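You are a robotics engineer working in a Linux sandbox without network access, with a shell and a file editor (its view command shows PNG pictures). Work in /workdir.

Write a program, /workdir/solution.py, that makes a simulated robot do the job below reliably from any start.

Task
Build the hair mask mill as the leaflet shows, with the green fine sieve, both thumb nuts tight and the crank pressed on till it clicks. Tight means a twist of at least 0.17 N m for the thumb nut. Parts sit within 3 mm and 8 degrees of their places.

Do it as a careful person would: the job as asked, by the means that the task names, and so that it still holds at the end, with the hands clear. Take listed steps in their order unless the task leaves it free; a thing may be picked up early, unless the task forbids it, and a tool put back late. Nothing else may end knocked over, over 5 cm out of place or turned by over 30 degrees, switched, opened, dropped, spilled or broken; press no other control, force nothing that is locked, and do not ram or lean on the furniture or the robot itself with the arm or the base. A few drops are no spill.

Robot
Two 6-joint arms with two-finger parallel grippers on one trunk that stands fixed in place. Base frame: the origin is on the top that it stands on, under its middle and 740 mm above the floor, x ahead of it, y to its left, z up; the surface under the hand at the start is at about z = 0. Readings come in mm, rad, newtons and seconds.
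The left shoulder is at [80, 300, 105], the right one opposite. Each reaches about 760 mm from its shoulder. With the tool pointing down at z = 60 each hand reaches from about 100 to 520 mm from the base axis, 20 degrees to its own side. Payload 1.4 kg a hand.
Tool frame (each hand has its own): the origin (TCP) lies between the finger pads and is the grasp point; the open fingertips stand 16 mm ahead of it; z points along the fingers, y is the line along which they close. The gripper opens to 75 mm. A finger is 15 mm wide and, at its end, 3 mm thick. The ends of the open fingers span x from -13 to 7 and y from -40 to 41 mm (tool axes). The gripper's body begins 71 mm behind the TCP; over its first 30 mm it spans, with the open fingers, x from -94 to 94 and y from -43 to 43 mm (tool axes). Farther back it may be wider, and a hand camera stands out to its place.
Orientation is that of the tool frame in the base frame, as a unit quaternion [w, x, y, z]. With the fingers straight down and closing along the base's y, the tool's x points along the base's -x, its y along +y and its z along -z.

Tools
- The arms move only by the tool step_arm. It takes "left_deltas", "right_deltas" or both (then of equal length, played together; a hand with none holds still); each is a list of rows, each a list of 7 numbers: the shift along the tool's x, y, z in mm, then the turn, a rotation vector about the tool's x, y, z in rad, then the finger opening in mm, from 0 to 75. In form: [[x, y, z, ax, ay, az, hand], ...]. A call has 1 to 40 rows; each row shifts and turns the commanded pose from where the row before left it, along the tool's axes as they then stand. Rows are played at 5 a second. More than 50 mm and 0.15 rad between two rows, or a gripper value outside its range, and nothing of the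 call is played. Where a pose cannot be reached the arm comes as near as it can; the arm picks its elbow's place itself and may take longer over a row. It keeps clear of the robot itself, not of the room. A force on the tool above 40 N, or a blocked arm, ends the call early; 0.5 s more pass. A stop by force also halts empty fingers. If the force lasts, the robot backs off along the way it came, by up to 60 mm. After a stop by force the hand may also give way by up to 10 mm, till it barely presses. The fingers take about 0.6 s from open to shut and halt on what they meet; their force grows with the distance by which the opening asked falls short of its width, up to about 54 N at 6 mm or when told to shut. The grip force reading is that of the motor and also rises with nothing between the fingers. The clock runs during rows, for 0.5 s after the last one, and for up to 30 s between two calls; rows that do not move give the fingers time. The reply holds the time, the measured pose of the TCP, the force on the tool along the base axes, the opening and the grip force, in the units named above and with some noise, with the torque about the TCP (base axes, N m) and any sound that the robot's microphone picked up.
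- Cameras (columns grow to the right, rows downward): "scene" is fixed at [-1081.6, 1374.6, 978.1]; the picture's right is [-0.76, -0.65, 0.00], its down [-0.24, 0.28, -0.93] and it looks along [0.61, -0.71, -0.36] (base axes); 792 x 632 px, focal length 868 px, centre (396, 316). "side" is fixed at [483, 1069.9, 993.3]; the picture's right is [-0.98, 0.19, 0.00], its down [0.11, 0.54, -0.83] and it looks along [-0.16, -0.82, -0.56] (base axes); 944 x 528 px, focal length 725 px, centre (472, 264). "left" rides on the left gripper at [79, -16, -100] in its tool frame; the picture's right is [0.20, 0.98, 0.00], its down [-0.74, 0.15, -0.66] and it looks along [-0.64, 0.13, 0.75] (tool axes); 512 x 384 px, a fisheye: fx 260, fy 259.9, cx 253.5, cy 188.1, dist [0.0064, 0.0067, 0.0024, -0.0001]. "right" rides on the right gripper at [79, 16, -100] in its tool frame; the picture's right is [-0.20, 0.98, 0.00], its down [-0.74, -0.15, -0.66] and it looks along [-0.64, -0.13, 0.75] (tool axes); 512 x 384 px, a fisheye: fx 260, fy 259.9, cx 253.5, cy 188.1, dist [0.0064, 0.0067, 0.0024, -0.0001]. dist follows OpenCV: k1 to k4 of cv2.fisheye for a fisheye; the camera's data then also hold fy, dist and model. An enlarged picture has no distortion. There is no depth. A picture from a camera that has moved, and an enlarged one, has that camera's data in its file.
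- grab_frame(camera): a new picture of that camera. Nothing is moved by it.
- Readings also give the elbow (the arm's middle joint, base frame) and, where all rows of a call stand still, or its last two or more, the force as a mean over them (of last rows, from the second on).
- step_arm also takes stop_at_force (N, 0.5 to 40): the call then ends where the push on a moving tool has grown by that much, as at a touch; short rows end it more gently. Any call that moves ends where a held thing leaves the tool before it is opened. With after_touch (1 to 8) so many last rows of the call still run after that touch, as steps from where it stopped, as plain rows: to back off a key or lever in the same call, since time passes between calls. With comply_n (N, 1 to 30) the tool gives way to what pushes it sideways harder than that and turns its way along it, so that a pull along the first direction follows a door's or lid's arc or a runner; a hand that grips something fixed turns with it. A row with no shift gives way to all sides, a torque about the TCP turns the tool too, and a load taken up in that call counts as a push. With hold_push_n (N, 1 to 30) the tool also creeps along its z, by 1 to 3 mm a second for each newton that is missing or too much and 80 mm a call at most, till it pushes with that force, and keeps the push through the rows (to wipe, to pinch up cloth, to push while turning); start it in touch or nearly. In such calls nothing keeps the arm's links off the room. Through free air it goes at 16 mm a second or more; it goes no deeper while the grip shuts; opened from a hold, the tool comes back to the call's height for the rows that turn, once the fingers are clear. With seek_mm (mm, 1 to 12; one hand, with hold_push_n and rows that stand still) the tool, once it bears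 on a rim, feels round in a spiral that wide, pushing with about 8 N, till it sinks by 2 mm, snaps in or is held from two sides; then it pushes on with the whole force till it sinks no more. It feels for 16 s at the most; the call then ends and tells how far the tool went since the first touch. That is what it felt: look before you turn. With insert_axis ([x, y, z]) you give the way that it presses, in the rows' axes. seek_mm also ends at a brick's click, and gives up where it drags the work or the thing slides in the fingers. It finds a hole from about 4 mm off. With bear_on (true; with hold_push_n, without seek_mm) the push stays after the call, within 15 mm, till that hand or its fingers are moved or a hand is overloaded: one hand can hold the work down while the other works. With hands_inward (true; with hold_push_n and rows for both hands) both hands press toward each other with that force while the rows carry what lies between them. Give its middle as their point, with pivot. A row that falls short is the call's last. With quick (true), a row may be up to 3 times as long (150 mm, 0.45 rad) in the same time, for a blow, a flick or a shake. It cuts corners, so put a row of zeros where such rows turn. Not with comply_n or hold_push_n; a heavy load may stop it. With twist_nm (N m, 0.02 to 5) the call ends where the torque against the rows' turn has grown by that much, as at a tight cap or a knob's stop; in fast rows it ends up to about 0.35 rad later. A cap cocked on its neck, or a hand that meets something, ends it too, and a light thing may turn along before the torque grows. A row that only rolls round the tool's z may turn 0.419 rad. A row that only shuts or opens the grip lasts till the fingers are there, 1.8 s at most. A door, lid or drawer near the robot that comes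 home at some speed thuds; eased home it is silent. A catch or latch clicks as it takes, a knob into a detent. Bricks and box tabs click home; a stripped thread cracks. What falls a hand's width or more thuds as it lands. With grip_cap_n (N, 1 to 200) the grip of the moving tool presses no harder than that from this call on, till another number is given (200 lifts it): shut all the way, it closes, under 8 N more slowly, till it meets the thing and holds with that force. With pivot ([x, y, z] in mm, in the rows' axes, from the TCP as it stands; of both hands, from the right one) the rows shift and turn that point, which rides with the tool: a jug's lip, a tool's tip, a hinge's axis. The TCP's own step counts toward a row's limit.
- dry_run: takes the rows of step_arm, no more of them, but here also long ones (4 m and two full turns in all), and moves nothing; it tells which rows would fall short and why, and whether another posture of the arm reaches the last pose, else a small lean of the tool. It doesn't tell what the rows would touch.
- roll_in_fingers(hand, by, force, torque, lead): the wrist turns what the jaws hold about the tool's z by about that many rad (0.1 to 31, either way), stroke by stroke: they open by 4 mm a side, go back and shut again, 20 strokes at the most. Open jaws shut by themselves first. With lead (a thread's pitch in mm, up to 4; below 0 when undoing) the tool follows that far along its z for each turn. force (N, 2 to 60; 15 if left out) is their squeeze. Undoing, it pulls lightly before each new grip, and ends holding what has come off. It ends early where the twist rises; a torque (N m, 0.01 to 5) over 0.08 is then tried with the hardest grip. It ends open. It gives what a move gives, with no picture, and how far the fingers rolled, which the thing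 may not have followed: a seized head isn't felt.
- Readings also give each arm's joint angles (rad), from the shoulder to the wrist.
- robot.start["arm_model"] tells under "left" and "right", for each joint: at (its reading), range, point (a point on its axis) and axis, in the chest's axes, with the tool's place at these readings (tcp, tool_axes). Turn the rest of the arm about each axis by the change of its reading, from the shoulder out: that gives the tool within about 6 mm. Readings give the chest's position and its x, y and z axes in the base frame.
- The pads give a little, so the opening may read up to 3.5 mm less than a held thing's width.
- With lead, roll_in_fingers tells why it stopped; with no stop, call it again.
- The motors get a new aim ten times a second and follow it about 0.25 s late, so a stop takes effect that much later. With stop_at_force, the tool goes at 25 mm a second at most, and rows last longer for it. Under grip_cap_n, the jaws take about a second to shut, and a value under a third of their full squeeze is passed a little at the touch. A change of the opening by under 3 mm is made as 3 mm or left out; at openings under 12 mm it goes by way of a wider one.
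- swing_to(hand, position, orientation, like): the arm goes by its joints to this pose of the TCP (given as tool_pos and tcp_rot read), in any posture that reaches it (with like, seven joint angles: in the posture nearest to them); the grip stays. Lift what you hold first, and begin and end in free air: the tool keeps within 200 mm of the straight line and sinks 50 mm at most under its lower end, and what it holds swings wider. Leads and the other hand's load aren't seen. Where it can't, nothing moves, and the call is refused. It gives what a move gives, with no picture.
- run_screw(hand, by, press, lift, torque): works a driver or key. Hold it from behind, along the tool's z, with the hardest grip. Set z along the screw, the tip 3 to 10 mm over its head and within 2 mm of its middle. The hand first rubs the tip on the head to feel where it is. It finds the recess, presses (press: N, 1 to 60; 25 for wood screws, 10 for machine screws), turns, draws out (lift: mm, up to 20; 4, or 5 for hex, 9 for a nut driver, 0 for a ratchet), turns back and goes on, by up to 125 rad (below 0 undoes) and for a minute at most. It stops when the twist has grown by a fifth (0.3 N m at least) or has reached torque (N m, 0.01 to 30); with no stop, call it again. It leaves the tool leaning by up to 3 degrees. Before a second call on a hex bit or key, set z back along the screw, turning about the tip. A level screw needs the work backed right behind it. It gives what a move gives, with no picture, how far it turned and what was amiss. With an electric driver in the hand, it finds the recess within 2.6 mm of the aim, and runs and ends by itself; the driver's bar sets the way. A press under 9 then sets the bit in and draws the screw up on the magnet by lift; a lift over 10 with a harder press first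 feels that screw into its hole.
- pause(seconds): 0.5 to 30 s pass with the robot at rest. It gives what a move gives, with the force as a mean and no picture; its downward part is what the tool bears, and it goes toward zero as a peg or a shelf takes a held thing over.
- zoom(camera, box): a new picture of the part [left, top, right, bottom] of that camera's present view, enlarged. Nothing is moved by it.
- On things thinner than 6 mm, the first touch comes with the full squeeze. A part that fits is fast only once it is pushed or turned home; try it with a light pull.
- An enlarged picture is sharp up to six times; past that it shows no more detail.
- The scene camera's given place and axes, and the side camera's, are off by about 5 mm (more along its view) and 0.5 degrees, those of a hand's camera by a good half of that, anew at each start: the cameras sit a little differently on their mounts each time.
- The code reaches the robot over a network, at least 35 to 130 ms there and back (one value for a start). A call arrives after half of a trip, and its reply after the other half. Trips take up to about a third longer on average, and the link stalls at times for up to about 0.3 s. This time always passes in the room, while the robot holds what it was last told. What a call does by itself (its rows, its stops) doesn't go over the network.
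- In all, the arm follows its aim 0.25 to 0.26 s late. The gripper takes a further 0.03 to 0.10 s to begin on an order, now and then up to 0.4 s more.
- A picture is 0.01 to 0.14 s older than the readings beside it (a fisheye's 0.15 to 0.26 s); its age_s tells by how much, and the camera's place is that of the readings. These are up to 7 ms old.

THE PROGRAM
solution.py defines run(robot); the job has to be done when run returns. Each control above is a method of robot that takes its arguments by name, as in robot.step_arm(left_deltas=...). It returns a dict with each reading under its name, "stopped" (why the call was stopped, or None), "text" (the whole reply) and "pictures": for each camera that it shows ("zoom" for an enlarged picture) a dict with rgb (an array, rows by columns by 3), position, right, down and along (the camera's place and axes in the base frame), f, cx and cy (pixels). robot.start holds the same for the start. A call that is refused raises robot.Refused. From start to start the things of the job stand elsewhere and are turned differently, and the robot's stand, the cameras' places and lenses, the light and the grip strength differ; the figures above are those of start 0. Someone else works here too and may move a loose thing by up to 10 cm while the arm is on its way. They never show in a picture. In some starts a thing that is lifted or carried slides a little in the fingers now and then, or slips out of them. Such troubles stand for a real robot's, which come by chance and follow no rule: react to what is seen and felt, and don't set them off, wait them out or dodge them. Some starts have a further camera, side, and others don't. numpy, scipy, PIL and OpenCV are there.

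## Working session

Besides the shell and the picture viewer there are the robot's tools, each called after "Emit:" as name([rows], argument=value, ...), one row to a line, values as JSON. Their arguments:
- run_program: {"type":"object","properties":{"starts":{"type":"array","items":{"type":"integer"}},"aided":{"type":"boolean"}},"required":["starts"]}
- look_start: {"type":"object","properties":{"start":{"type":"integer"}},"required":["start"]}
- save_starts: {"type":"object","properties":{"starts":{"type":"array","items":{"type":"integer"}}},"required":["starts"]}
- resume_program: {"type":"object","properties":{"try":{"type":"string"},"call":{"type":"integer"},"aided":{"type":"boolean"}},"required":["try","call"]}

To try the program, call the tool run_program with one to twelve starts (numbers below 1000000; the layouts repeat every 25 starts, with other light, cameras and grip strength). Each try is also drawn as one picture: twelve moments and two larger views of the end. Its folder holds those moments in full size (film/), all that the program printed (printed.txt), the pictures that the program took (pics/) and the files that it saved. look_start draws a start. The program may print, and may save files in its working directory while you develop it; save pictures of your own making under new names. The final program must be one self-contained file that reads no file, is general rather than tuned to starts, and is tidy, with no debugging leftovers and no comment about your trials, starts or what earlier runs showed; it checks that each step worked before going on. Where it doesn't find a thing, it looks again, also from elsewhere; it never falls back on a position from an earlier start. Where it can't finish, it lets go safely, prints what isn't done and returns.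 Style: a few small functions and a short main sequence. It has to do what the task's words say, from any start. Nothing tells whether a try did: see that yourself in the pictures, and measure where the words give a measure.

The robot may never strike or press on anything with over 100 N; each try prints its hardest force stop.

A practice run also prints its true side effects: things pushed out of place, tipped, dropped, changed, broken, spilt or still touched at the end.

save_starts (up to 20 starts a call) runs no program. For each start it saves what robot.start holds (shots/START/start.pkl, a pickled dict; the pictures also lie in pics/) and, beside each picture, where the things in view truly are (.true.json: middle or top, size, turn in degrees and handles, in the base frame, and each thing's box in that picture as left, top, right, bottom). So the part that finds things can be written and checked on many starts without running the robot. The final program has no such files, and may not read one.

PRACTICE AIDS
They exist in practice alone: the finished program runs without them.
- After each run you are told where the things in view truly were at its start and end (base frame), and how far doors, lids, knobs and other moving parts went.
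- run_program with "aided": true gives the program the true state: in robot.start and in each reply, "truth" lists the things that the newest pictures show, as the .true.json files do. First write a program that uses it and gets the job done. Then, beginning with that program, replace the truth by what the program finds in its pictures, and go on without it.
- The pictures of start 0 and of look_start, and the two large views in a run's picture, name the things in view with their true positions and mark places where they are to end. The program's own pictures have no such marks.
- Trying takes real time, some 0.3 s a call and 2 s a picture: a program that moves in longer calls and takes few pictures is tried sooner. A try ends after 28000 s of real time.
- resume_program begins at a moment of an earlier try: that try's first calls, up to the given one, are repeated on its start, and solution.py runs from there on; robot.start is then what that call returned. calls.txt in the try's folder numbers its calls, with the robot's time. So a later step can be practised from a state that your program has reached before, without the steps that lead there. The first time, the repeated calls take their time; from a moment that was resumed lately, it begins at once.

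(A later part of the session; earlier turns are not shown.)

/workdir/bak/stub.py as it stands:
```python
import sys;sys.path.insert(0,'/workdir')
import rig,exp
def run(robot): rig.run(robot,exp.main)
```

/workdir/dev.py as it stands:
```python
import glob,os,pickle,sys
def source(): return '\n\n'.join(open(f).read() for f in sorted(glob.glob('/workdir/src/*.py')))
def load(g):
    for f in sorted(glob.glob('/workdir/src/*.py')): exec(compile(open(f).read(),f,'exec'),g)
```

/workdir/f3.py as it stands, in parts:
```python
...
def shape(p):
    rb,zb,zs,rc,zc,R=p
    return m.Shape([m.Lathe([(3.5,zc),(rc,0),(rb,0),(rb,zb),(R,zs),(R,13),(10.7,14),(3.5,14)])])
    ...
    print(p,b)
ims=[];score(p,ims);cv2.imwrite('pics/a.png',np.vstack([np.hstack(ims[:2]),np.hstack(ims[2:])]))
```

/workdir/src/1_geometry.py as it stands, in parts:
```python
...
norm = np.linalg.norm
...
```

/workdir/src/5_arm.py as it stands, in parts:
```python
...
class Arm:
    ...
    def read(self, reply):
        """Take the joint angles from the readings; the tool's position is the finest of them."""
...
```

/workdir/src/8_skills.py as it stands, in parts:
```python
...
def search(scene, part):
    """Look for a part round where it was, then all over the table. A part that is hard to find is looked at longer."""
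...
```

View /workdir/runs/050_start518/film.png

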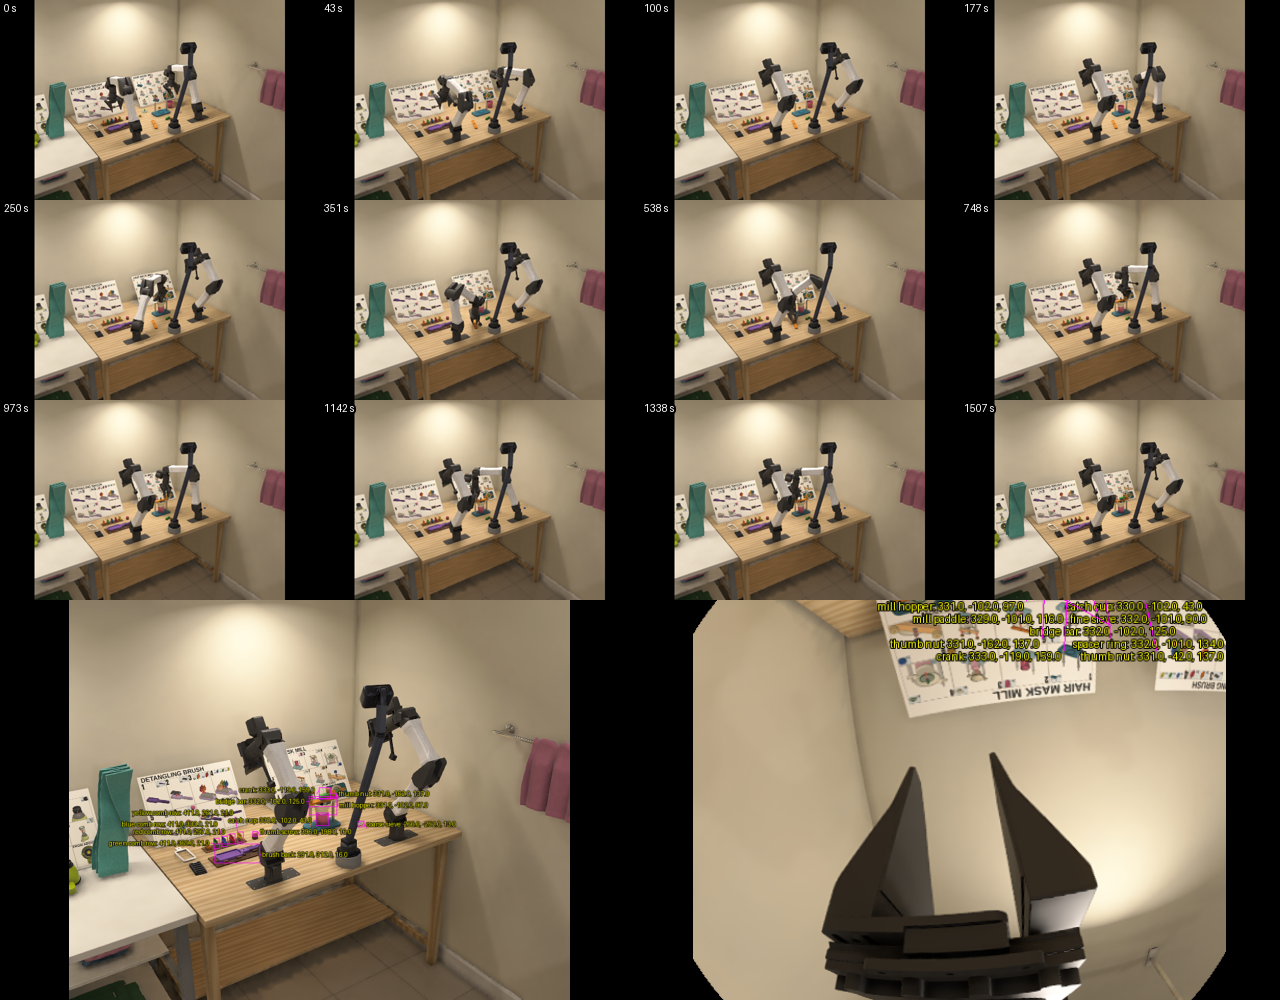

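```bash
cd /workdir && head -c 1500 runs/050_start518/calls.txt; echo; sed -n 560,600p runs/050_start518/calls.txt | cut -c1-260; cat runs/050_start518/printed.txt; ls runs/050_start518/pics | wc -l
```

```text
1 0.8 s swing_to
2 1.6 s swing_to
3 5.2 s step_arm
4 5.2 s zoom
5 9.8 s step_arm
6 9.8 s zoom
7 14.0 s step_arm
8 14.1 s grab_frame
9 17.7 s step_arm
10 18.5 s swing_to
11 18.6 s grab_frame
12 22.1 s step_arm
13 22.2 s grab_frame
14 25.6 s step_arm
15 25.7 s grab_frame
16 28.5 s step_arm
17 28.6 s grab_frame
18 33.6 s step_arm
19 34.4 s swing_to
20 34.4 s grab_frame
21 43.0 s step_arm
22 47.0 s step_arm
23 47.8 s swing_to
24 47.9 s grab_frame
25 55.5 s step_arm
26 59.0 s step_arm
27 59.1 s grab_frame
28 62.7 s step_arm
29 63.5 s swing_to
30 63.5 s grab_frame
31 67.1 s step_arm
32 67.2 s grab_frame
33 70.6 s step_arm
34 70.7 s grab_frame
35 73.5 s step_arm
36 73.5 s grab_frame
37 78.3 s step_arm
38 79.2 s swing_to
39 79.2 s grab_frame
40 87.8 s step_arm
41 91.8 s step_arm
42 92.6 s swing_to
43 92.7 s grab_frame
44 100.3 s step_arm
45 130.3 s dry_run
46 130.4 s dry_run
47 130.6 s dry_run
48 133.8 s step_arm
49 134.6 s swing_to
50 134.7 s grab_frame
51 134.8 s zoom
52 136.4 s step_arm
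53 136.5 s grab_frame
54 136.6 s zoom
55 138.1 s step_arm
56 138.9 s step_arm
57 141.3 s step_arm
58 142.9 s step_arm
59 143.0 s grab_frame
60 143.0 s zoom
61 143.9 s dry_run
62 149.7 s step_arm
63 149.7 s grab_frame
64 149.8 s zoom
65 155.4 s step_arm
66 156.2 s swing_to
67 156.3 s grab_frame
68 156.3 s zoom
69 158.1 s step_arm
70 158.2 s grab_frame
71 158.3 s zoom
72 160.0 s step_arm
73 160.1 s grab_frame
74 160.2 s zoom
75 161.9 s step_arm
76 163.1 s step_arm
77 164.9 s step_arm
78 165.0 s grab_
560 835.5 s step_arm
561 837.1 s step_arm
562 841.9 s step_arm
563 842.7 s step_arm
564 843.9 s step_arm
565 848.9 s step_arm
566 849.6 s swing_to
567 849.7 s grab_frame
568 849.8 s zoom
569 851.8 s step_arm
570 853.4 s step_arm
571 858.2 s step_arm
572 859.0 s step_arm
573 860.2 s step_arm
574 865.2 s step_arm
575 866.0 s swing_to
576 866.1 s grab_frame
577 866.1 s zoom
578 868.1 s step_arm
579 869.9 s step_arm
580 874.7 s step_arm
581 875.5 s step_arm
582 876.7 s step_arm
583 881.7 s step_arm
584 882.4 s swing_to
585 882.5 s grab_frame
586 882.6 s zoom
587 884.6 s step_arm
588 886.2 s step_arm
589 891.0 s step_arm
590 891.8 s step_arm
591 892.8 s step_arm
592 897.8 s step_arm
593 898.6 s swing_to
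594 898.7 s grab_frame
595 898.8 s zoom
596 900.8 s step_arm
597 902.6 s step_arm
598 907.4 s step_arm
599 908.1 s step_arm
600 909.3 s step_arm
Trying again: the stand is not where it was.
Trying again: the stand is not where it was.
Trying again: the bridge bar does not go down.
Trying again: the right arm was stopped: stopped in row 6 (right hand): the held thing left the tool; the commanded pose is now the measured one.
The mill is built.
616
```

```bash
cd /workdir && cat rig.py; cat exp.py; cat build.py
```

```text
"""dev rig: loads src into module mill, logs, checkpoints"""
import sys,types,pickle,json,time,os,traceback,io,glob
sys.path.insert(0,'/workdir')
import numpy as np,cv2,dev
np.set_printoptions(precision=2,suppress=True,linewidth=220)
mill=types.ModuleType('mill');sys.modules['mill']=mill;dev.load(mill.__dict__)
m=mill
NAMES={'stand':'mill stand','cup':'catch cup','hopper':'mill hopper','paddle':'mill paddle'}
SEEN={}
class Tap:
    def __init__(s,robot,n=0):
        s._r=robot;s.start=robot.start;s.Refused=robot.Refused;s.n=n;s.truth=robot.start.get('truth');s.last=robot.start;s.t=0;s.pics=0
    def __getattr__(s,k):
        f=getattr(s._r,k)
        def g(**kw):
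            if k=='step_arm' and LAST.get('drop'):
                key=[a for a in kw if a.endswith('_deltas')][0];n=min(LAST.pop('drop'),len(kw[key])-1);w=s.last[key[:-7]+'_gripper_width']
                rows=[list(x) for x in kw[key][:n+1]]
                for x in rows[n-1:]: x[6]=min(75,w+12)
                f(**{key:rows});r=dict(f(**{key:[[0]*7]*4}));r['stopped']='DROPPED';s.n+=2;say('DROP at row',n)
            else: r=f(**kw);s.n+=1
            if r.get('truth'): s.truth=r['truth'];SEEN.update({t['name']:(t['centre'],t['yaw']) for t in s.truth})
            if 't' in r: s.t=r['t'];s.last=r
            s.pics+=k in('zoom','grab_frame')
            odd=[l[:200] for l in r['text'].split('\n') if not l.startswith(('left_','right_','chest','t:','truth','left joints','right joints'))]
            odd=[l for l in odd if not l.startswith(('every row','stops so far','head pan'))]
            if odd and (k not in('zoom','grab_frame') or CFG.get('all')): say('!!',k,odd,[key for key in r if not key.startswith(('left','right','chest')) and key not in('t','text','stopped','pictures','truth')])
            return r
        return g
R=None;LOG=None;DEPTH=[0]
def say(*a,loud=False):
    line=f'{R.n if R else 0:4d} '+' '*DEPTH[0]+' '.join(str(x) for x in a)
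    if LOG: LOG.write(line+'\n');LOG.flush()
    if loud or not LOG: print(line)
def consts():
    C={}
    for i,k in enumerate(m.KIT):
        C[f'k{i}']=k;C[f's{i}']=k.shape
        for j,g in enumerate([*k.grips,*k.spares,*k.tumbles]): C[f'g{i}_{j}']=g
    return C
def dumps(obj):
    ids={id(v):k for k,v in consts().items()};ids[id(R)]='robot';f=io.BytesIO()
    class Pk(pickle.Pickler):
        def persistent_id(s,o): return ids.get(id(o))
    Pk(f).dump(obj);return f.getvalue()
def loads(b):
    C=consts();C['robot']=R
    class Un(pickle.Unpickler):
        def persistent_load(s,k): return C[k]
    return Un(io.BytesIO(b)).load()
def upgrade(sc):
    vars(sc).setdefault('mill_score',1.)
    for p in sc.parts: vars(p).setdefault('members',[p]);vars(p).setdefault('noise',m.MODEL_ERROR);[vars(p).setdefault(k,v) for k,v in dict(near=m.WORKPLACE,fallen=False,searches=0).items()]
def checkpoint(tag,*obj):
    if R is None or not hasattr(R,'_r'): return
    os.makedirs('ck',exist_ok=True);open(f'ck/{R.n:04d}_{tag}.pkl','wb').write(dumps(obj))
def wrap(owner,name,before=None,after=None):
    f=getattr(owner,name,None)
    if f is None: return
    def g(*a,**k):
        if before: before(*a,**k)
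        DEPTH[0]+=1;t=time.process_time();n=R.n if R else 0
        try: r=f(*a,**k)
        except m.Trouble as e:
            DEPTH[0]-=1
            if not hasattr(e,'told'): e.told=1;say('TROUBLE in',name,e)
            raise
        DEPTH[0]-=1
        if after: after(r,time.process_time()-t,(R.n if R else 0)-n,*a,**k)
        return r
    setattr(owner,name,g)
def p6(T):
    v=m.untwist(T);return np.r_[v[:3],np.degrees(v[3:])].round(1)
def truth(part):
    ts=[t for t in (R.truth or []) if t['name']==NAMES.get(part.kind.name,part.kind.name)]
    if not ts or part.place is None: return None
    return min(ts,key=lambda t:m.norm(part.pose()[:3,3]-t['centre']))
def tr(part):
    t=truth(part);return '' if t is None else f"true {t['centre']} y{t['yaw']} t{t.get('tilt')}"
def overlay(scene,pic):
    im=pic.rgb[...,::-1].copy();eye=m.inv(pic.arm.camera(scene.belief.x,pic.q))
    for p in scene.known():
        T=eye@p.pose()
        if not pic.shows(m.apply(T,p.shape.points[::10])).any(): continue
        X=m.apply(T,m.visible_edges(p.shape,T,scene.screens(pic,p))[:,:3])
        for u in pic.project(X[pic.shows(X)]): cv2.circle(im,tuple(np.round(u*8).astype(int)),5,(0,0,255),-1,cv2.LINE_AA,3)
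    return im
LAST={}
def instrument():
    def fit_after(r,t,n,sc,part,pics,*a,**k): LAST['fit']=r.score;LAST.setdefault('fits',[]).append(round(float(r.score),2));LAST['cnt']=r.count
    wrap(m.Scene,'fit',None,fit_after)
    def ob_before(sc,part,pics,*a,**k):
        LAST['fits']=[];LAST['before']=part.seen_in(pics[0])[0](sc.belief.x)
        if CFG.get('keep') and len(pics)>1 and LAST.get('kept') is not pics:
            LAST['kept']=pics;import copy;s2=copy.copy(sc);s2.room=s2.free=None;checkpoint('look',s2,part,pics)
    def ob_after(r,t,n,sc,part,pics,*a,**k):
        if not sc.free.any(): return
        T=part.seen_in(pics[0])[0](sc.belief.x);d=m.apply(T-LAST['before'],part.shape.middle)
        say('obs',part.kind.name if part in sc.parts else 'MILL',r,LAST['fits'],LAST['cnt'],'move',d.round(1),p6(m.inv(LAST['before'])@T)[3:],f'{t:.1f}s')
        LAST['pics']=pics,sc
    wrap(m.Scene,'observe',ob_before,ob_after)
    wrap(m.Scene,'find',None,lambda r,t,n,sc,part,pics:say('find',part.kind.name,r,part.pose()[:3,3].round(0) if r else '',tr(part),f'{t:.1f}s'))
    wrap(m.Arm,'settle',lambda arm,*a:LAST.update(miss=arm.miss(*a[:3])),lambda r,t,n,arm,*a:say('settle',f"{LAST['miss']:.2f} -> {arm.miss(*a[:3]):.2f} in {n}"))
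    def nudged(r,t,n,arm,step):
        if LOG: open('nudges.txt','a').write(json.dumps([arm.name,*(np.degrees(v).round(3).tolist() for v in (step,arm.q-LAST['q'],LAST['kick'],arm.lag,LAST['aim']-LAST['q']))])+'\n')
    wrap(m.Arm,'nudge',lambda arm,step:LAST.update(q=arm.q,kick=arm.kick.copy(),aim=arm.aim),nudged)
    def sent(r,t,n,arm,aims,*a,**k):
        if LOG: open('sends.txt','a').write(json.dumps([R.n,arm.name,arm.aim.tolist(),arm.q.tolist(),R.last[arm.name+'_wrist_force'],R.last[arm.name+'_torque'],arm.width,arm.lag.tolist(),np.array(aims[-4:]).tolist()])+'\n')
    wrap(m.Arm,'send',None,sent)
    wrap(m.Arm,'anchor',lambda arm,*a:LAST.update(aq=arm.q if hasattr(arm,'q') else 0),lambda r,t,n,arm,*a:say('anchor',arm.name,np.degrees(arm.q-LAST['aq']).round(1),'' if n else 'REFUSED'))
    wrap(m.Arm,'grip',None,lambda r,t,n,arm,o,**k:say('grip',o,'->',arm.width,R.last[arm.name+'_grip_force']))
    wrap(m.Arm,'follow',None,lambda r,t,n,arm,c,*a,**k:say('follow',arm.name,np.array(c[-1]),'err',np.degrees(arm.q-c[-1]).round(1),'F',R.last[arm.name+'_wrist_force'],'T',R.last[arm.name+'_torque'],*(['RES'] if k.get('learn',1)==False and 'ease' in k else [])))
    def hs(h): return f"{h.arm.name} z{(h.pose@h.grip.tool)[:3,2]} y{(h.pose@h.grip.tool)[:3,1]} at {h.pose[:3,3].round(0)} c{h.cost:.1f}"
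    wrap(m,'plan',None,lambda r,t,n,sc,part,*a:say('plan',part.kind.name,*((hs(r[0]),'->',hs(r[1])) if r else ['NONE']),f'{t:.1f}s'))
    wrap(m,'longest_stroke',None,lambda r,t,n,*a:say('stroke',r[0].arm.name,np.degrees(np.arccos(-r[0].grip.tool[2,2])).round(),np.degrees(np.ptp(r[1])).round(),f'{t:.1f}s'))
    wrap(m,'stroke',None,lambda r,t,n,arm,path,firm:say('STROKE',firm,r))
    wrap(m.Space,'route',None,lambda r,t,n,*a:say('route',len(r),f'{t:.1f}s'))
    def snap(*a,**k):
        if 'pics' in LAST and LOG:
            pics,sc=LAST.pop('pics');os.makedirs('ov',exist_ok=True)
            cv2.imwrite(f'ov/{LAST.get("n",0):04d}.jpg',np.hstack([np.pad(i,((0,512-i.shape[0]),(0,0),(0,0))) for i in (overlay(sc,p) for p in pics)]))
        LAST['n']=R.n+2
    if CFG.get('overlay',1):
        wrap(m,'look',snap);wrap(m.Arm,'send',lambda *a,**k:snap() if 'pics' in LAST else None);LAST['snap']=snap
    for name in ('pick','fit_on','thread','set_down','lower_home','fasten','press_home','recover','search'):
        wrap(m,name,lambda sc,part,*a,name=name:(checkpoint(name,sc,part,*a),say(name.upper(),part.kind.name,tr(part))))
    wrap(m,'height',None,lambda r,t,n,sc,part,seat:say('rel',part.kind.name,p6(m.inv(part.twin(sc.stand.pose()@seat,part.pose()))@part.pose()),tr(part)))
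    wrap(m,'mount',lambda sc,part:(checkpoint('mount%d'%sc.parts.index(part),sc,part),say('MOUNT',part.kind.name,f't={R.t:.0f} cpu={time.process_time():.0f}',SEEN.get('mill paddle'),SEEN.get('mill stand'))))
    wrap(m,'seated',None,lambda r,t,n,sc,arm,part,seat:(say('SEATED',r),m.height(sc,part,seat)))
    if CFG.get('drop'):
        import random;done=set();rnd=random.Random(int(R.start['left_tool_pos'][0]*10+R.start['right_tool_pos'][2]*1000)+CFG.get('seed',0))
        def arm_drop(sc,part,*a):
            i=sc.parts.index(part)
            if i not in done and (CFG['drop']==1 or i in CFG['drop']): done.add(i);LAST['drop']=rnd.randint(*CFG.get('rows',[2,8]))
        wrap(m,'fit_on',arm_drop)
    m.print=lambda *a:say('>>',*a,loud=True)
    if CFG.get('skip'):
        def skip(sc,nut,seat):
            r=m.longest_stroke(sc,nut)
        m.fasten=skip
CFG={}
def run(robot,main=None):
    global R,LOG
    CFG.update(json.load(open('/workdir/cfg.json')))
    R=Tap(robot);LOG=open('log.txt','w');instrument();t0=time.time()
    try:
        if robot.start.get('t',1)>.5:
            say('resumed',list(robot.start),robot.start.get('t'))
            src=min(CFG['from'],key=lambda d:abs(call_time(*d)-robot.start.get('t',0)))
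            CFG["src"]=src;R.n=src[1];f=sorted(glob.glob(f'/workdir/runs/{src[0]}/ck/{src[1]:04d}_{src[2]}*.pkl'))[-1]
            obj=loads(open(f,'rb').read());upgrade(obj[0]);main(*obj)
        elif CFG.get('exp'): main(R)
        else: m.run(R)
    except (Exception,SystemExit) as e:
        say('END',traceback.format_exc() if not isinstance(e,m.Trouble) else e,loud=True)
    finally:
        if 'snap' in LAST: LAST['snap']()
        say(f'calls {R.n} pics {R.pics} t {R.t:.0f} wall {time.time()-t0:.0f} cpu {time.process_time():.0f}',loud=True)
def call_time(run,n,*a):
    return float([l.split()[1] for l in open(f'/workdir/runs/{run}/calls.txt') if l.split()[0]==str(n)][0])
import rig
from rig import m,say
import numpy as np
DEG=np.pi/180
def main(scene,*obj):
    src=rig.CFG['src']
    if src[2]=='fallen': return fallen(scene,obj[0],src[3])
    part=obj[0]
    if src[2]=='recover': m.retry(m.recover,scene,*obj)
    for p in scene.parts[scene.parts.index(part):][:src[3]]: m.mount(scene,p)
def fallen(scene,pics,parts):
    for p in scene.parts[1:]:
        p.fallen=True;p.place=None;scene.find(p,pics)
    for i in parts:
        part=scene.parts[i]
        try:
            for _ in range(7):
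                if part.place is None: m.search(scene,part)
                part.near=part.pose()[:3,3]
                holds=m.choose(scene,part)
                if holds is None: part.place=None;continue
                if holds[1].seat is not None:
                    if not m.move(scene,part,holds[0],holds[0]) and part.place is not None and m.upright(part.pose()) and part.gap(part.pose(),holds[0].pose)<15: break
                else: m.move(scene,part,*holds)
        except m.Trouble as e: say('gave up',e,loud=True)
        for a in scene.arms: m.park(scene,a)
        rig.R.grab_frame(camera='scene')
        say('RESULT',part.kind.name,rig.tr(part),loud=True)
import dev,sys,shutil
if sys.argv[1]=='final': open('/workdir/solution.py','w').write(dev.source())
else: shutil.copy('/workdir/bak/stub.py','/workdir/solution.py')
```

```bash
cd /workdir && ls runs/050_start518/pics | head -20; ls runs/050_start518/pics | grep png | tr '\n' ' ' | cut -c1-3000; grep -c dry_run runs/050_start518/calls.txt; awk '$4=="dry_run"{printf "%s(%s) ",$1,$2}' runs/050_start518/calls.txt; echo; awk '$4=="dry_run"{printf "%s(%s) ",$1,$2}' runs/050_start523/calls.txt
```

```text
000_left.json
000_left.png
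000_right.json
000_right.png
000_scene.json
000_scene.png
000_side.json
000_side.png
005_zoom.json
005_zoom.png
007_zoom.json
007_zoom.png
010_right.json
010_right.png
013_right.json
013_right.png
016_right.json
016_right.png
018_right.json
018_right.png
000_left.png 000_right.png 000_scene.png 000_side.png 005_zoom.png 007_zoom.png 010_right.png 013_right.png 016_right.png 018_right.png 021_right.png 025_right.png 030_right.png 034_left.png 038_left.png 040_left.png 043_left.png 045_left.png 049_left.png 054_left.png 063_right.png 064_zoom.png 066_right.png 067_zoom.png 073_right.png 074_zoom.png 078_right.png 079_zoom.png 082_right.png 083_zoom.png 086_right.png 087_zoom.png 089_right.png 090_zoom.png 094_right.png 095_zoom.png 1000_right.png 1001_zoom.png 1003_right.png 1004_zoom.png 1011_right.png 1012_zoom.png 1016_right.png 1017_zoom.png 1019_right.png 1020_zoom.png 1023_right.png 1024_zoom.png 1026_right.png 1027_zoom.png 102_right.png 1037_right.png 1038_zoom.png 103_zoom.png 106_right.png 107_zoom.png 112_right.png 113_zoom.png 118_right.png 119_zoom.png 121_right.png 122_zoom.png 124_right.png 125_zoom.png 131_right.png 132_zoom.png 142_left.png 143_zoom.png 145_left.png 146_zoom.png 152_left.png 153_zoom.png 156_left.png 157_zoom.png 159_left.png 160_zoom.png 168_left.png 169_zoom.png 172_left.png 173_zoom.png 178_left.png 179_zoom.png 188_right.png 189_zoom.png 191_right.png 192_zoom.png 200_right.png 201_zoom.png 204_right.png 205_zoom.png 215_right.png 216_zoom.png 219_right.png 220_zoom.png 225_right.png 226_zoom.png 229_right.png 230_zoom.png 233_right.png 234_zoom.png 236_right.png 237_zoom.png 240_right.png 241_zoom.png 248_right.png 249_zoom.png 256_left.png 257_zoom.png 259_left.png 260_zoom.png 266_left.png 267_zoom.png 271_left.png 272_zoom.png 274_left.png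 275_zoom.png 280_left.png 281_zoom.png 289_left.png 290_zoom.png 301_right.png 302_zoom.png 305_right.png 306_zoom.png 314_right.png 315_zoom.png 319_right.png 320_zoom.png 327_right.png 328_zoom.png 338_right.png 346_left.png 354_right.png 355_zoom.png 357_right.png 358_zoom.png 363_right.png 364_zoom.png 368_right.png 369_zoom.png 371_right.png 372_zoom.png 374_right.png 375_zoom.png 378_right.png 379_zoom.png 381_right.png 382_zoom.png 385_right.png 386_zoom.png 395_right.png 396_zoom.png 408_right.png 409_zoom.png 411_right.png 412_zoom.png 418_right.png 420_zoom.png 424_right.png 425_zoom.png 427_right.png 428_zoom.png 432_right.png 433_zoom.png 435_right.png 436_zoom.png 438_right.png 439_zoom.png 441_right.png 442_zoom.png 445_right.png 446_zoom.png 452_right.png 453_zoom.png 458_right.png 459_zoom.png 461_right.png 462_zoom.png 468_right.png 469_zoom.png 481_right.png 488_left.png 496_right.png 497_zoom.png 499_right.png 500_zoom.png 507_right.png 508_zoom.png 511_right.png 512_zoom.png 514_right.png 515_zoom.png 518_right.png 519_zoom.png 521_right.png 522_zoom.png 527_right.png 528_zoom.png 532_right.png 533_zoom.png 535_right.png 536_zoom.png 544_right.png 545_zoom.png 555_right.png 556_zoom.png 565_right.png 566_zoom.png 574_right.png 575_zoom.png 585_right.png 586_zoom.png 594_right.png 595_zoom.png 604_right.png 605_zoom.png 613_right.png 614_zoom.png 622_right.png 623_zoom.png 632_right.png 633_zoom.png 641
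78
45(130.3) 46(130.4) 47(130.6) 61(143.9) 80(165.8) 81(165.8) 82(166.8) 96(183.6) 113(206.2) 116(212.8) 117(212.9) 118(213.1) 132(227.5) 156(261.3) 159(267.2) 160(267.2) 161(267.4) 176(283.5) 184(293.4) 185(293.4) 186(294.0) 200(307.9) 221(336.5) 223(339.9) 224(340.1) 225(340.3) 238(354.3) 254(383.6) 263(397.3) 265(402.0) 266(402.1) 267(402.4) 283(420.3) 291(437.1) 300(450.5) 304(459.5) 308(469.8) 312(478.0) 314(482.9) 315(483.0) 316(483.2) 329(496.4) 356(530.4) 364(542.1) 365(542.2) 366(543.5) 382(567.0) 414(609.2) 415(609.4) 416(610.4) 430(625.8) 438(636.8) 441(642.1) 444(648.1) 448(657.1) 450(662.0) 451(662.0) 452(662.2) 467(679.9) 487(702.5) 660(997.0) 661(997.0) 662(998.7) 677(1018.3) 702(1056.4) 879(1367.7) 880(1367.7) 881(1368.7) 895(1384.1) 915(1412.9) 916(1412.9) 917(1413.9) 930(1428.6) 939(1441.8) 940(1441.8) 941(1442.6) 957(1464.0) 982(1501.1) 
45(129.9) 46(130.1) 47(130.3) 64(149.0) 88(176.7) 89(176.8) 90(177.9) 104(193.3) 131(223.9) 134(230.9) 135(231.1) 136(231.3) 151(247.1) 172(271.2) 175(275.8) 176(275.9) 177(276.1) 190(290.0) 234(347.4) 237(352.9) 238(353.0) 239(353.3) 252(367.4) 281(417.5) 282(417.8) 283(419.1) 296(433.4) 323(464.6) 465(735.5) 466(735.6) 467(737.1) 482(757.4) 751(1052.2) 760(1065.5) 763(1073.4) 764(1073.6) 765(1073.9) 780(1094.4) 942(1275.6) 952(1296.8) 955(1306.4) 956(1306.5) 957(1306.8) 974(1326.1) 1064(1424.4) 1066(1429.1) 1253(1770.7) 1256(1775.2) 1257(1775.3) 1258(1775.6) 1274(1793.7) 1295(1820.5) 1296(1820.6) 1297(1821.3) 1311(1836.9) 1320(1851.0) 1321(1851.1) 1322(1852.5) 1336(1870.8) 1345(1886.0) 1346(1886.1) 1347(1887.3) 1361(1905.8) 1390(1942.8) 
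```

```bash
cd /workdir && cat > mz.py <<'E'
"""montage of a run's pictures: mz.py RUN first last [zoom|plain|all] [step]"""
import sys,glob,cv2,numpy as np,os
run,a,b=sys.argv[1],int(sys.argv[2]),int(sys.argv[3]);kind=sys.argv[4] if len(sys.argv)>4 else 'zoom';st=int(sys.argv[5]) if len(sys.argv)>5 else 1
fs=sorted((int(os.path.basename(f).split('_')[0]),f) for f in glob.glob(f'runs/{run}*/pics/*.png'))
fs=[(n,f) for n,f in fs if a<=n<=b and (kind=='all' or ('zoom' in f)==(kind=='zoom'))][::st][:30]
S=300 if len(fs)>12 else 400;cols=6 if len(fs)>12 else 4
ims=[]
for n,f in fs:
    im=cv2.imread(f);k=S/max(im.shape[:2]);im=cv2.resize(im,None,fx=k,fy=k,interpolation=cv2.INTER_AREA);im=np.pad(im,((0,S-im.shape[0]),(0,S-im.shape[1]),(0,0)))
    cv2.putText(im,os.path.basename(f)[:-4],(3,16),0,.55,(0,255,255),2);ims.append(im)
ims+=[0*ims[0]]*(-len(ims)%cols)
cv2.imwrite('pics/a.png',np.vstack([np.hstack(ims[i:i+cols]) for i in range(0,len(ims),cols)]))
E
./r mz.py 050_start518 295 470 zoom
```

```text
(no output)
```

View /workdir/pics/a.png

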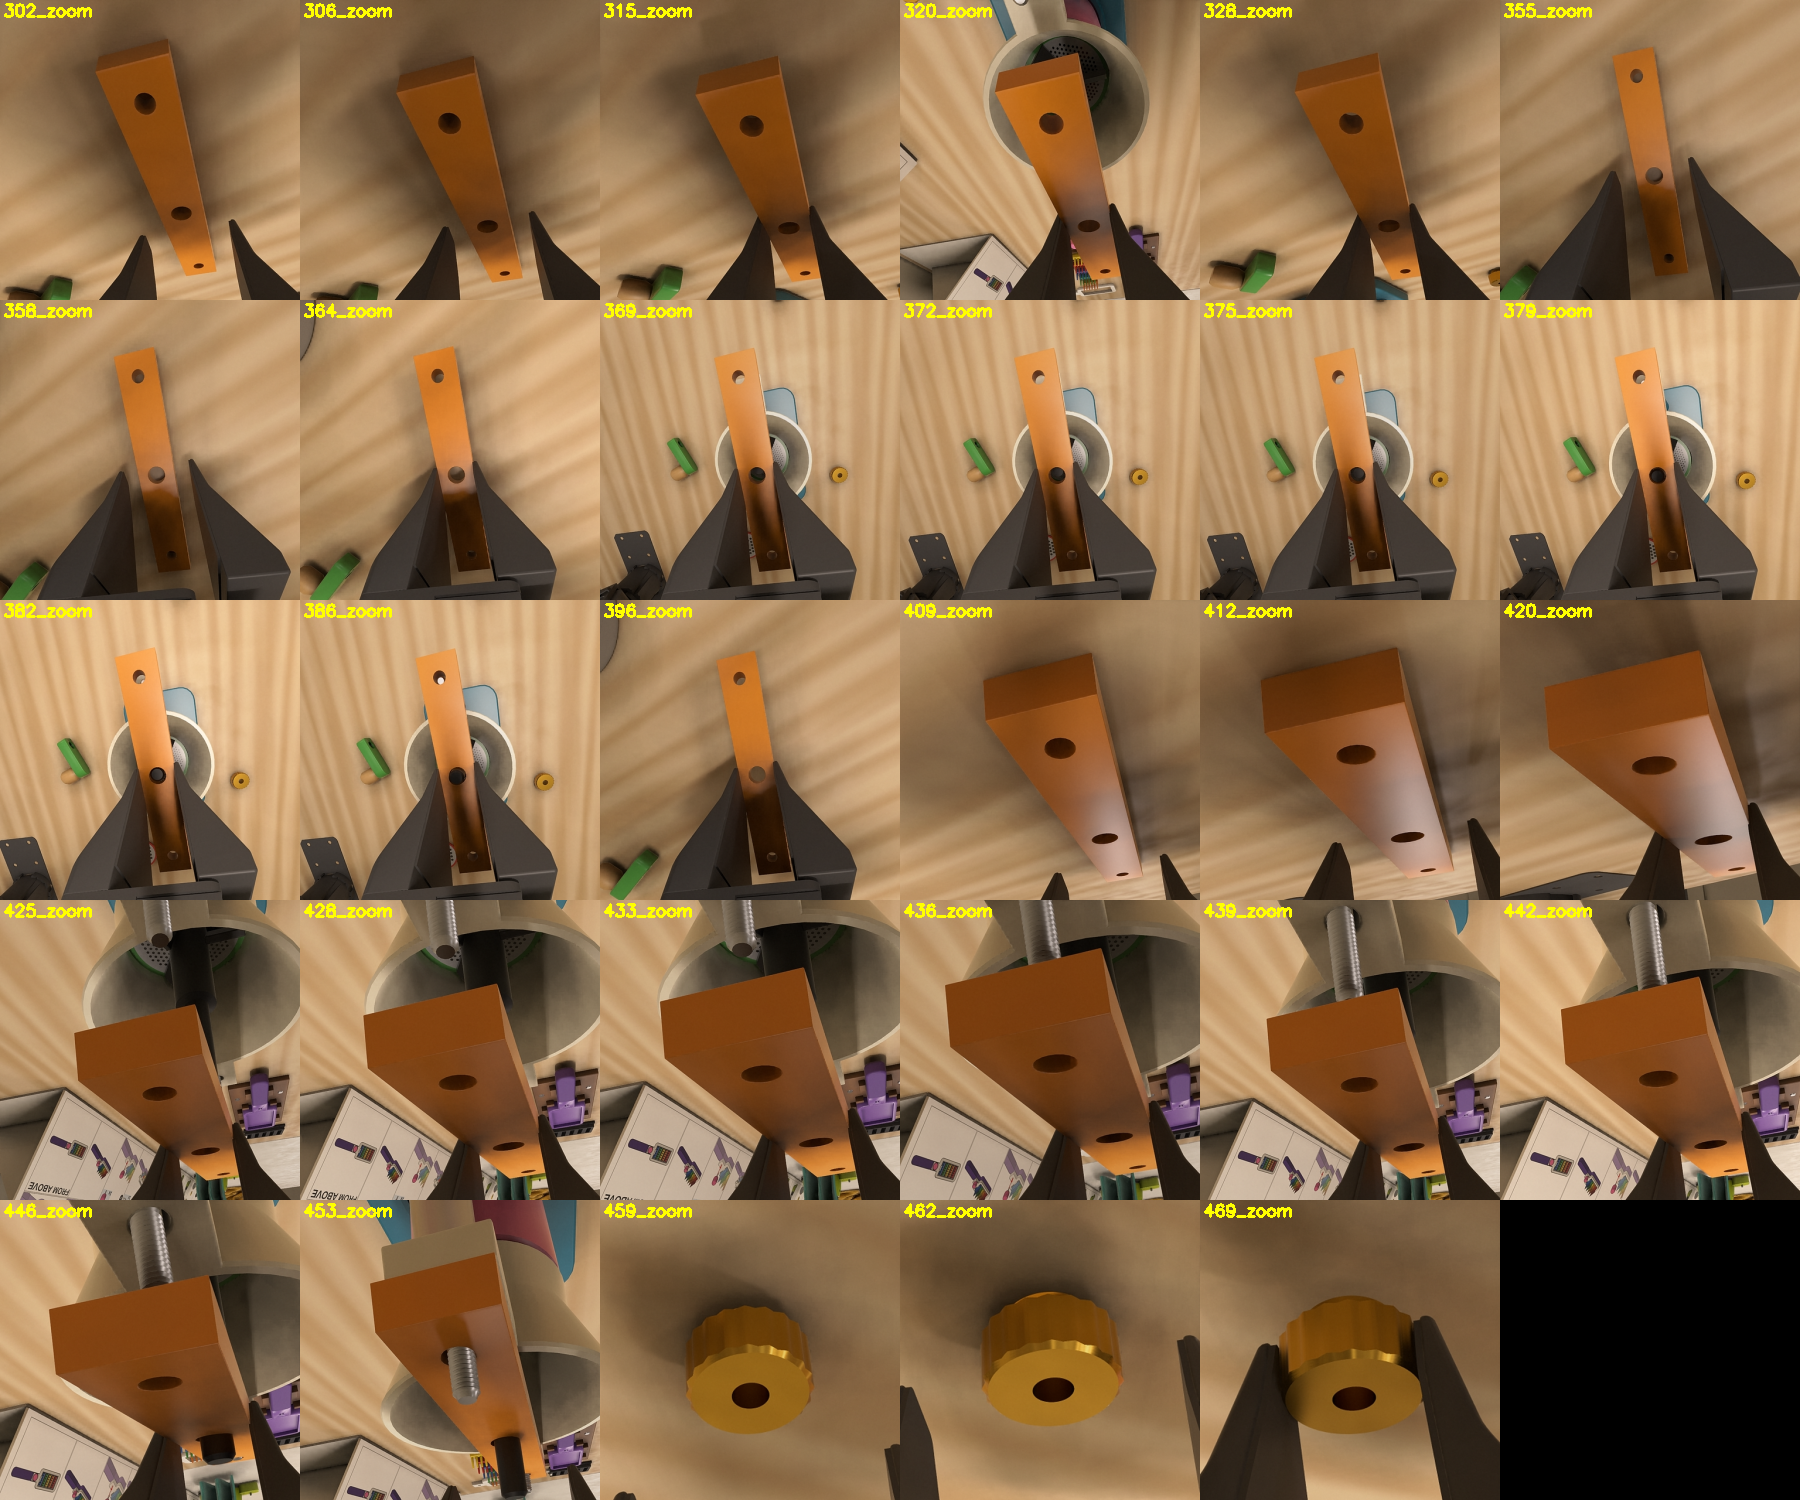

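```bash
cd /workdir && ./r mz.py 050_start518 185 332 all && cp pics/a.png pics/b.png && ./r mz.py 050_start523 505 1030 zoom 3
```

```text
(no output)
```

View /workdir/pics/a.png

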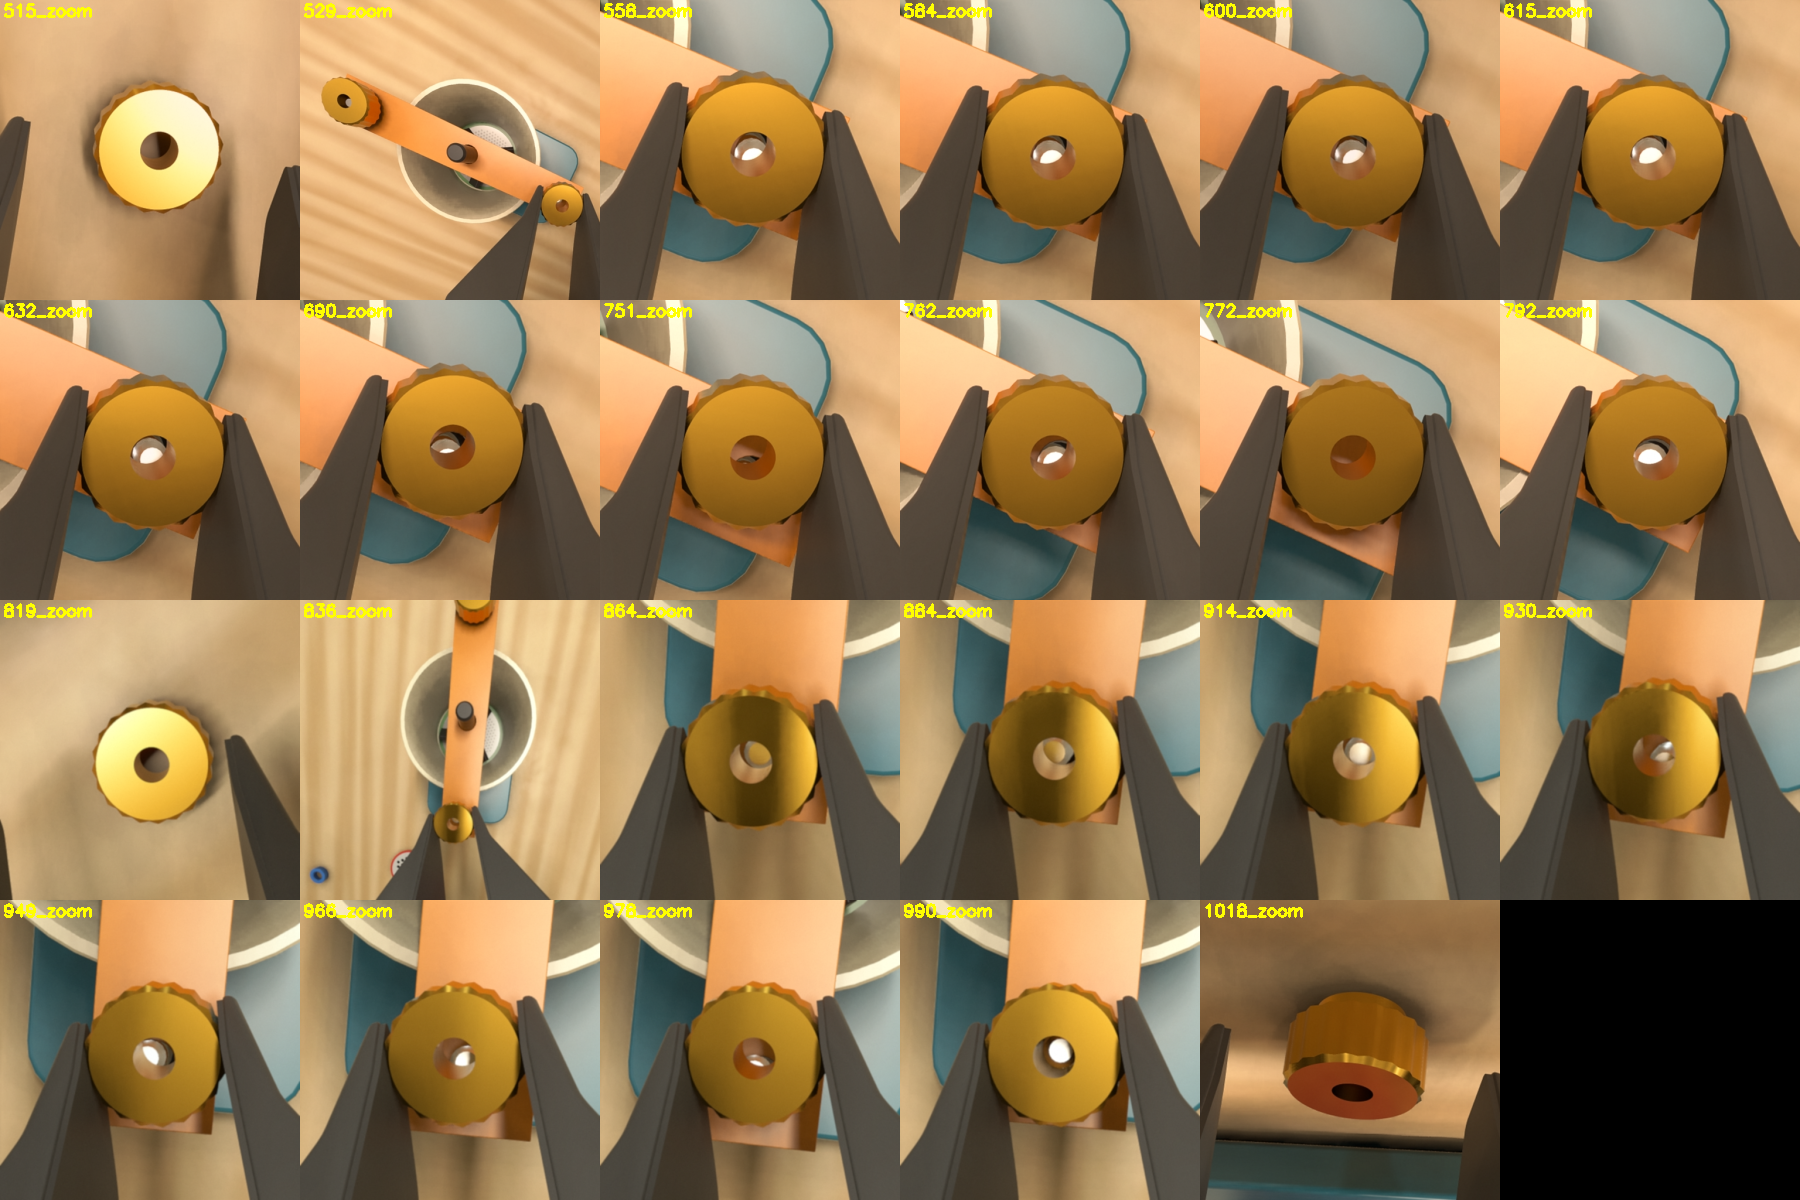

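```bash
cd /workdir && cat > va.py <<'E'
import glob,re,numpy as np,collections,sys
rows=collections.defaultdict(list)
for d in sorted(glob.glob('runs/04[0-9]*')+glob.glob('runs/03[5-9]*')+glob.glob('runs/05[1-9]*')):
    try: L=open(d+'/log.txt').read().split('\n')
    except: continue
    cur=None
    for i,l in enumerate(L):
        mm=re.search(r' plan (.*?) (left|right) z.*-> (left|right) z\[(.*?)\] y\[(.*?)\]',l)
        if mm:
            z,y=(np.array(mm.group(k).split(),float) for k in(4,5));x=np.cross(y,z);c=79*x+(16 if mm.group(3)=='right' else -16)*y-100*z
            cur=(mm.group(1),np.degrees(np.arccos(c[2]/np.linalg.norm(c))))
        if ' FIT_ON ' in l and cur:
            j=next((k for k in range(i+1,len(L)) if 'SEATED' in L[k] or 'RECOVER' in L[k] or 'END' in L[k]),len(L)-1)
            seg='\n'.join(L[i:j+1])
            if 'DROP' in seg or 'left the tool' in seg: continue
            n=int((L[j].split() or [0])[0])-int(l.split()[0]) if L[j].strip() and L[j].split()[0].isdigit() else -1
            rows[cur[0],int(cur[1]//15)*15].append((n,'SEATED True' in L[j],d[5:]))
for k in sorted(rows):
    v=rows[k];print(k,len(v),'fail',[(x[2]) for x in v if not x[1]],'calls med',np.median([x[0] for x in v]),'max',max(x[0] for x in v))
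E
./r va.py
```

```text
('bridge bar', 0) 4 fail [] calls med 34.0 max 81
('bridge bar', 15) 1 fail [] calls med 33.0 max 33
('bridge bar', 30) 1 fail [] calls med 32.0 max 32
('bridge bar', 45) 12 fail [] calls med 31.0 max 61
('bridge bar', 60) 6 fail [] calls med 49.5 max 190
('bridge bar', 75) 1 fail [] calls med 27.0 max 27
('crank', 0) 2 fail [] calls med 22.5 max 24
('crank', 15) 1 fail [] calls med 25.0 max 25
('crank', 30) 1 fail [] calls med 26.0 max 26
('crank', 45) 16 fail [] calls med 24.5 max 29
('crank', 60) 3 fail [] calls med 26.0 max 29
('cup', 0) 1 fail [] calls med 18.0 max 18
('cup', 45) 33 fail [] calls med 20.0 max 52
('cup', 60) 1 fail [] calls med 17.0 max 17
('fine sieve', 30) 1 fail [] calls med 21.0 max 21
('fine sieve', 45) 24 fail [] calls med 20.0 max 28
('fine sieve', 60) 2 fail [] calls med 18.5 max 20
('fine sieve', 75) 1 fail ['039_start210'] calls med 4.0 max 4
('hopper', 15) 3 fail [] calls med 22.0 max 24
('hopper', 30) 3 fail [] calls med 29.0 max 38
('hopper', 45) 22 fail [] calls med 24.0 max 36
('hopper', 60) 1 fail [] calls med 27.0 max 27
('paddle', 15) 2 fail [] calls med 21.0 max 25
('paddle', 45) 16 fail [] calls med 27.0 max 45
('paddle', 60) 5 fail [] calls med 27.0 max 28
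('paddle', 75) 2 fail [] calls med 21.5 max 26
('spacer ring', 0) 2 fail [] calls med 22.0 max 23
('spacer ring', 45) 10 fail [] calls med 24.0 max 27
('spacer ring', 60) 10 fail [] calls med 22.0 max 28
('spacer ring', 75) 1 fail [] calls med 23.0 max 23
('thumb nut', 0) 5 fail [] calls med 25.0 max 58
('thumb nut', 15) 8 fail [] calls med 20.5 max 123
('thumb nut', 45) 30 fail [] calls med 24.0 max 99
('thumb nut', 60) 2 fail [] calls med 23.5 max 26
('thumb nut', 75) 2 fail [] calls med 24.5 max 27
```

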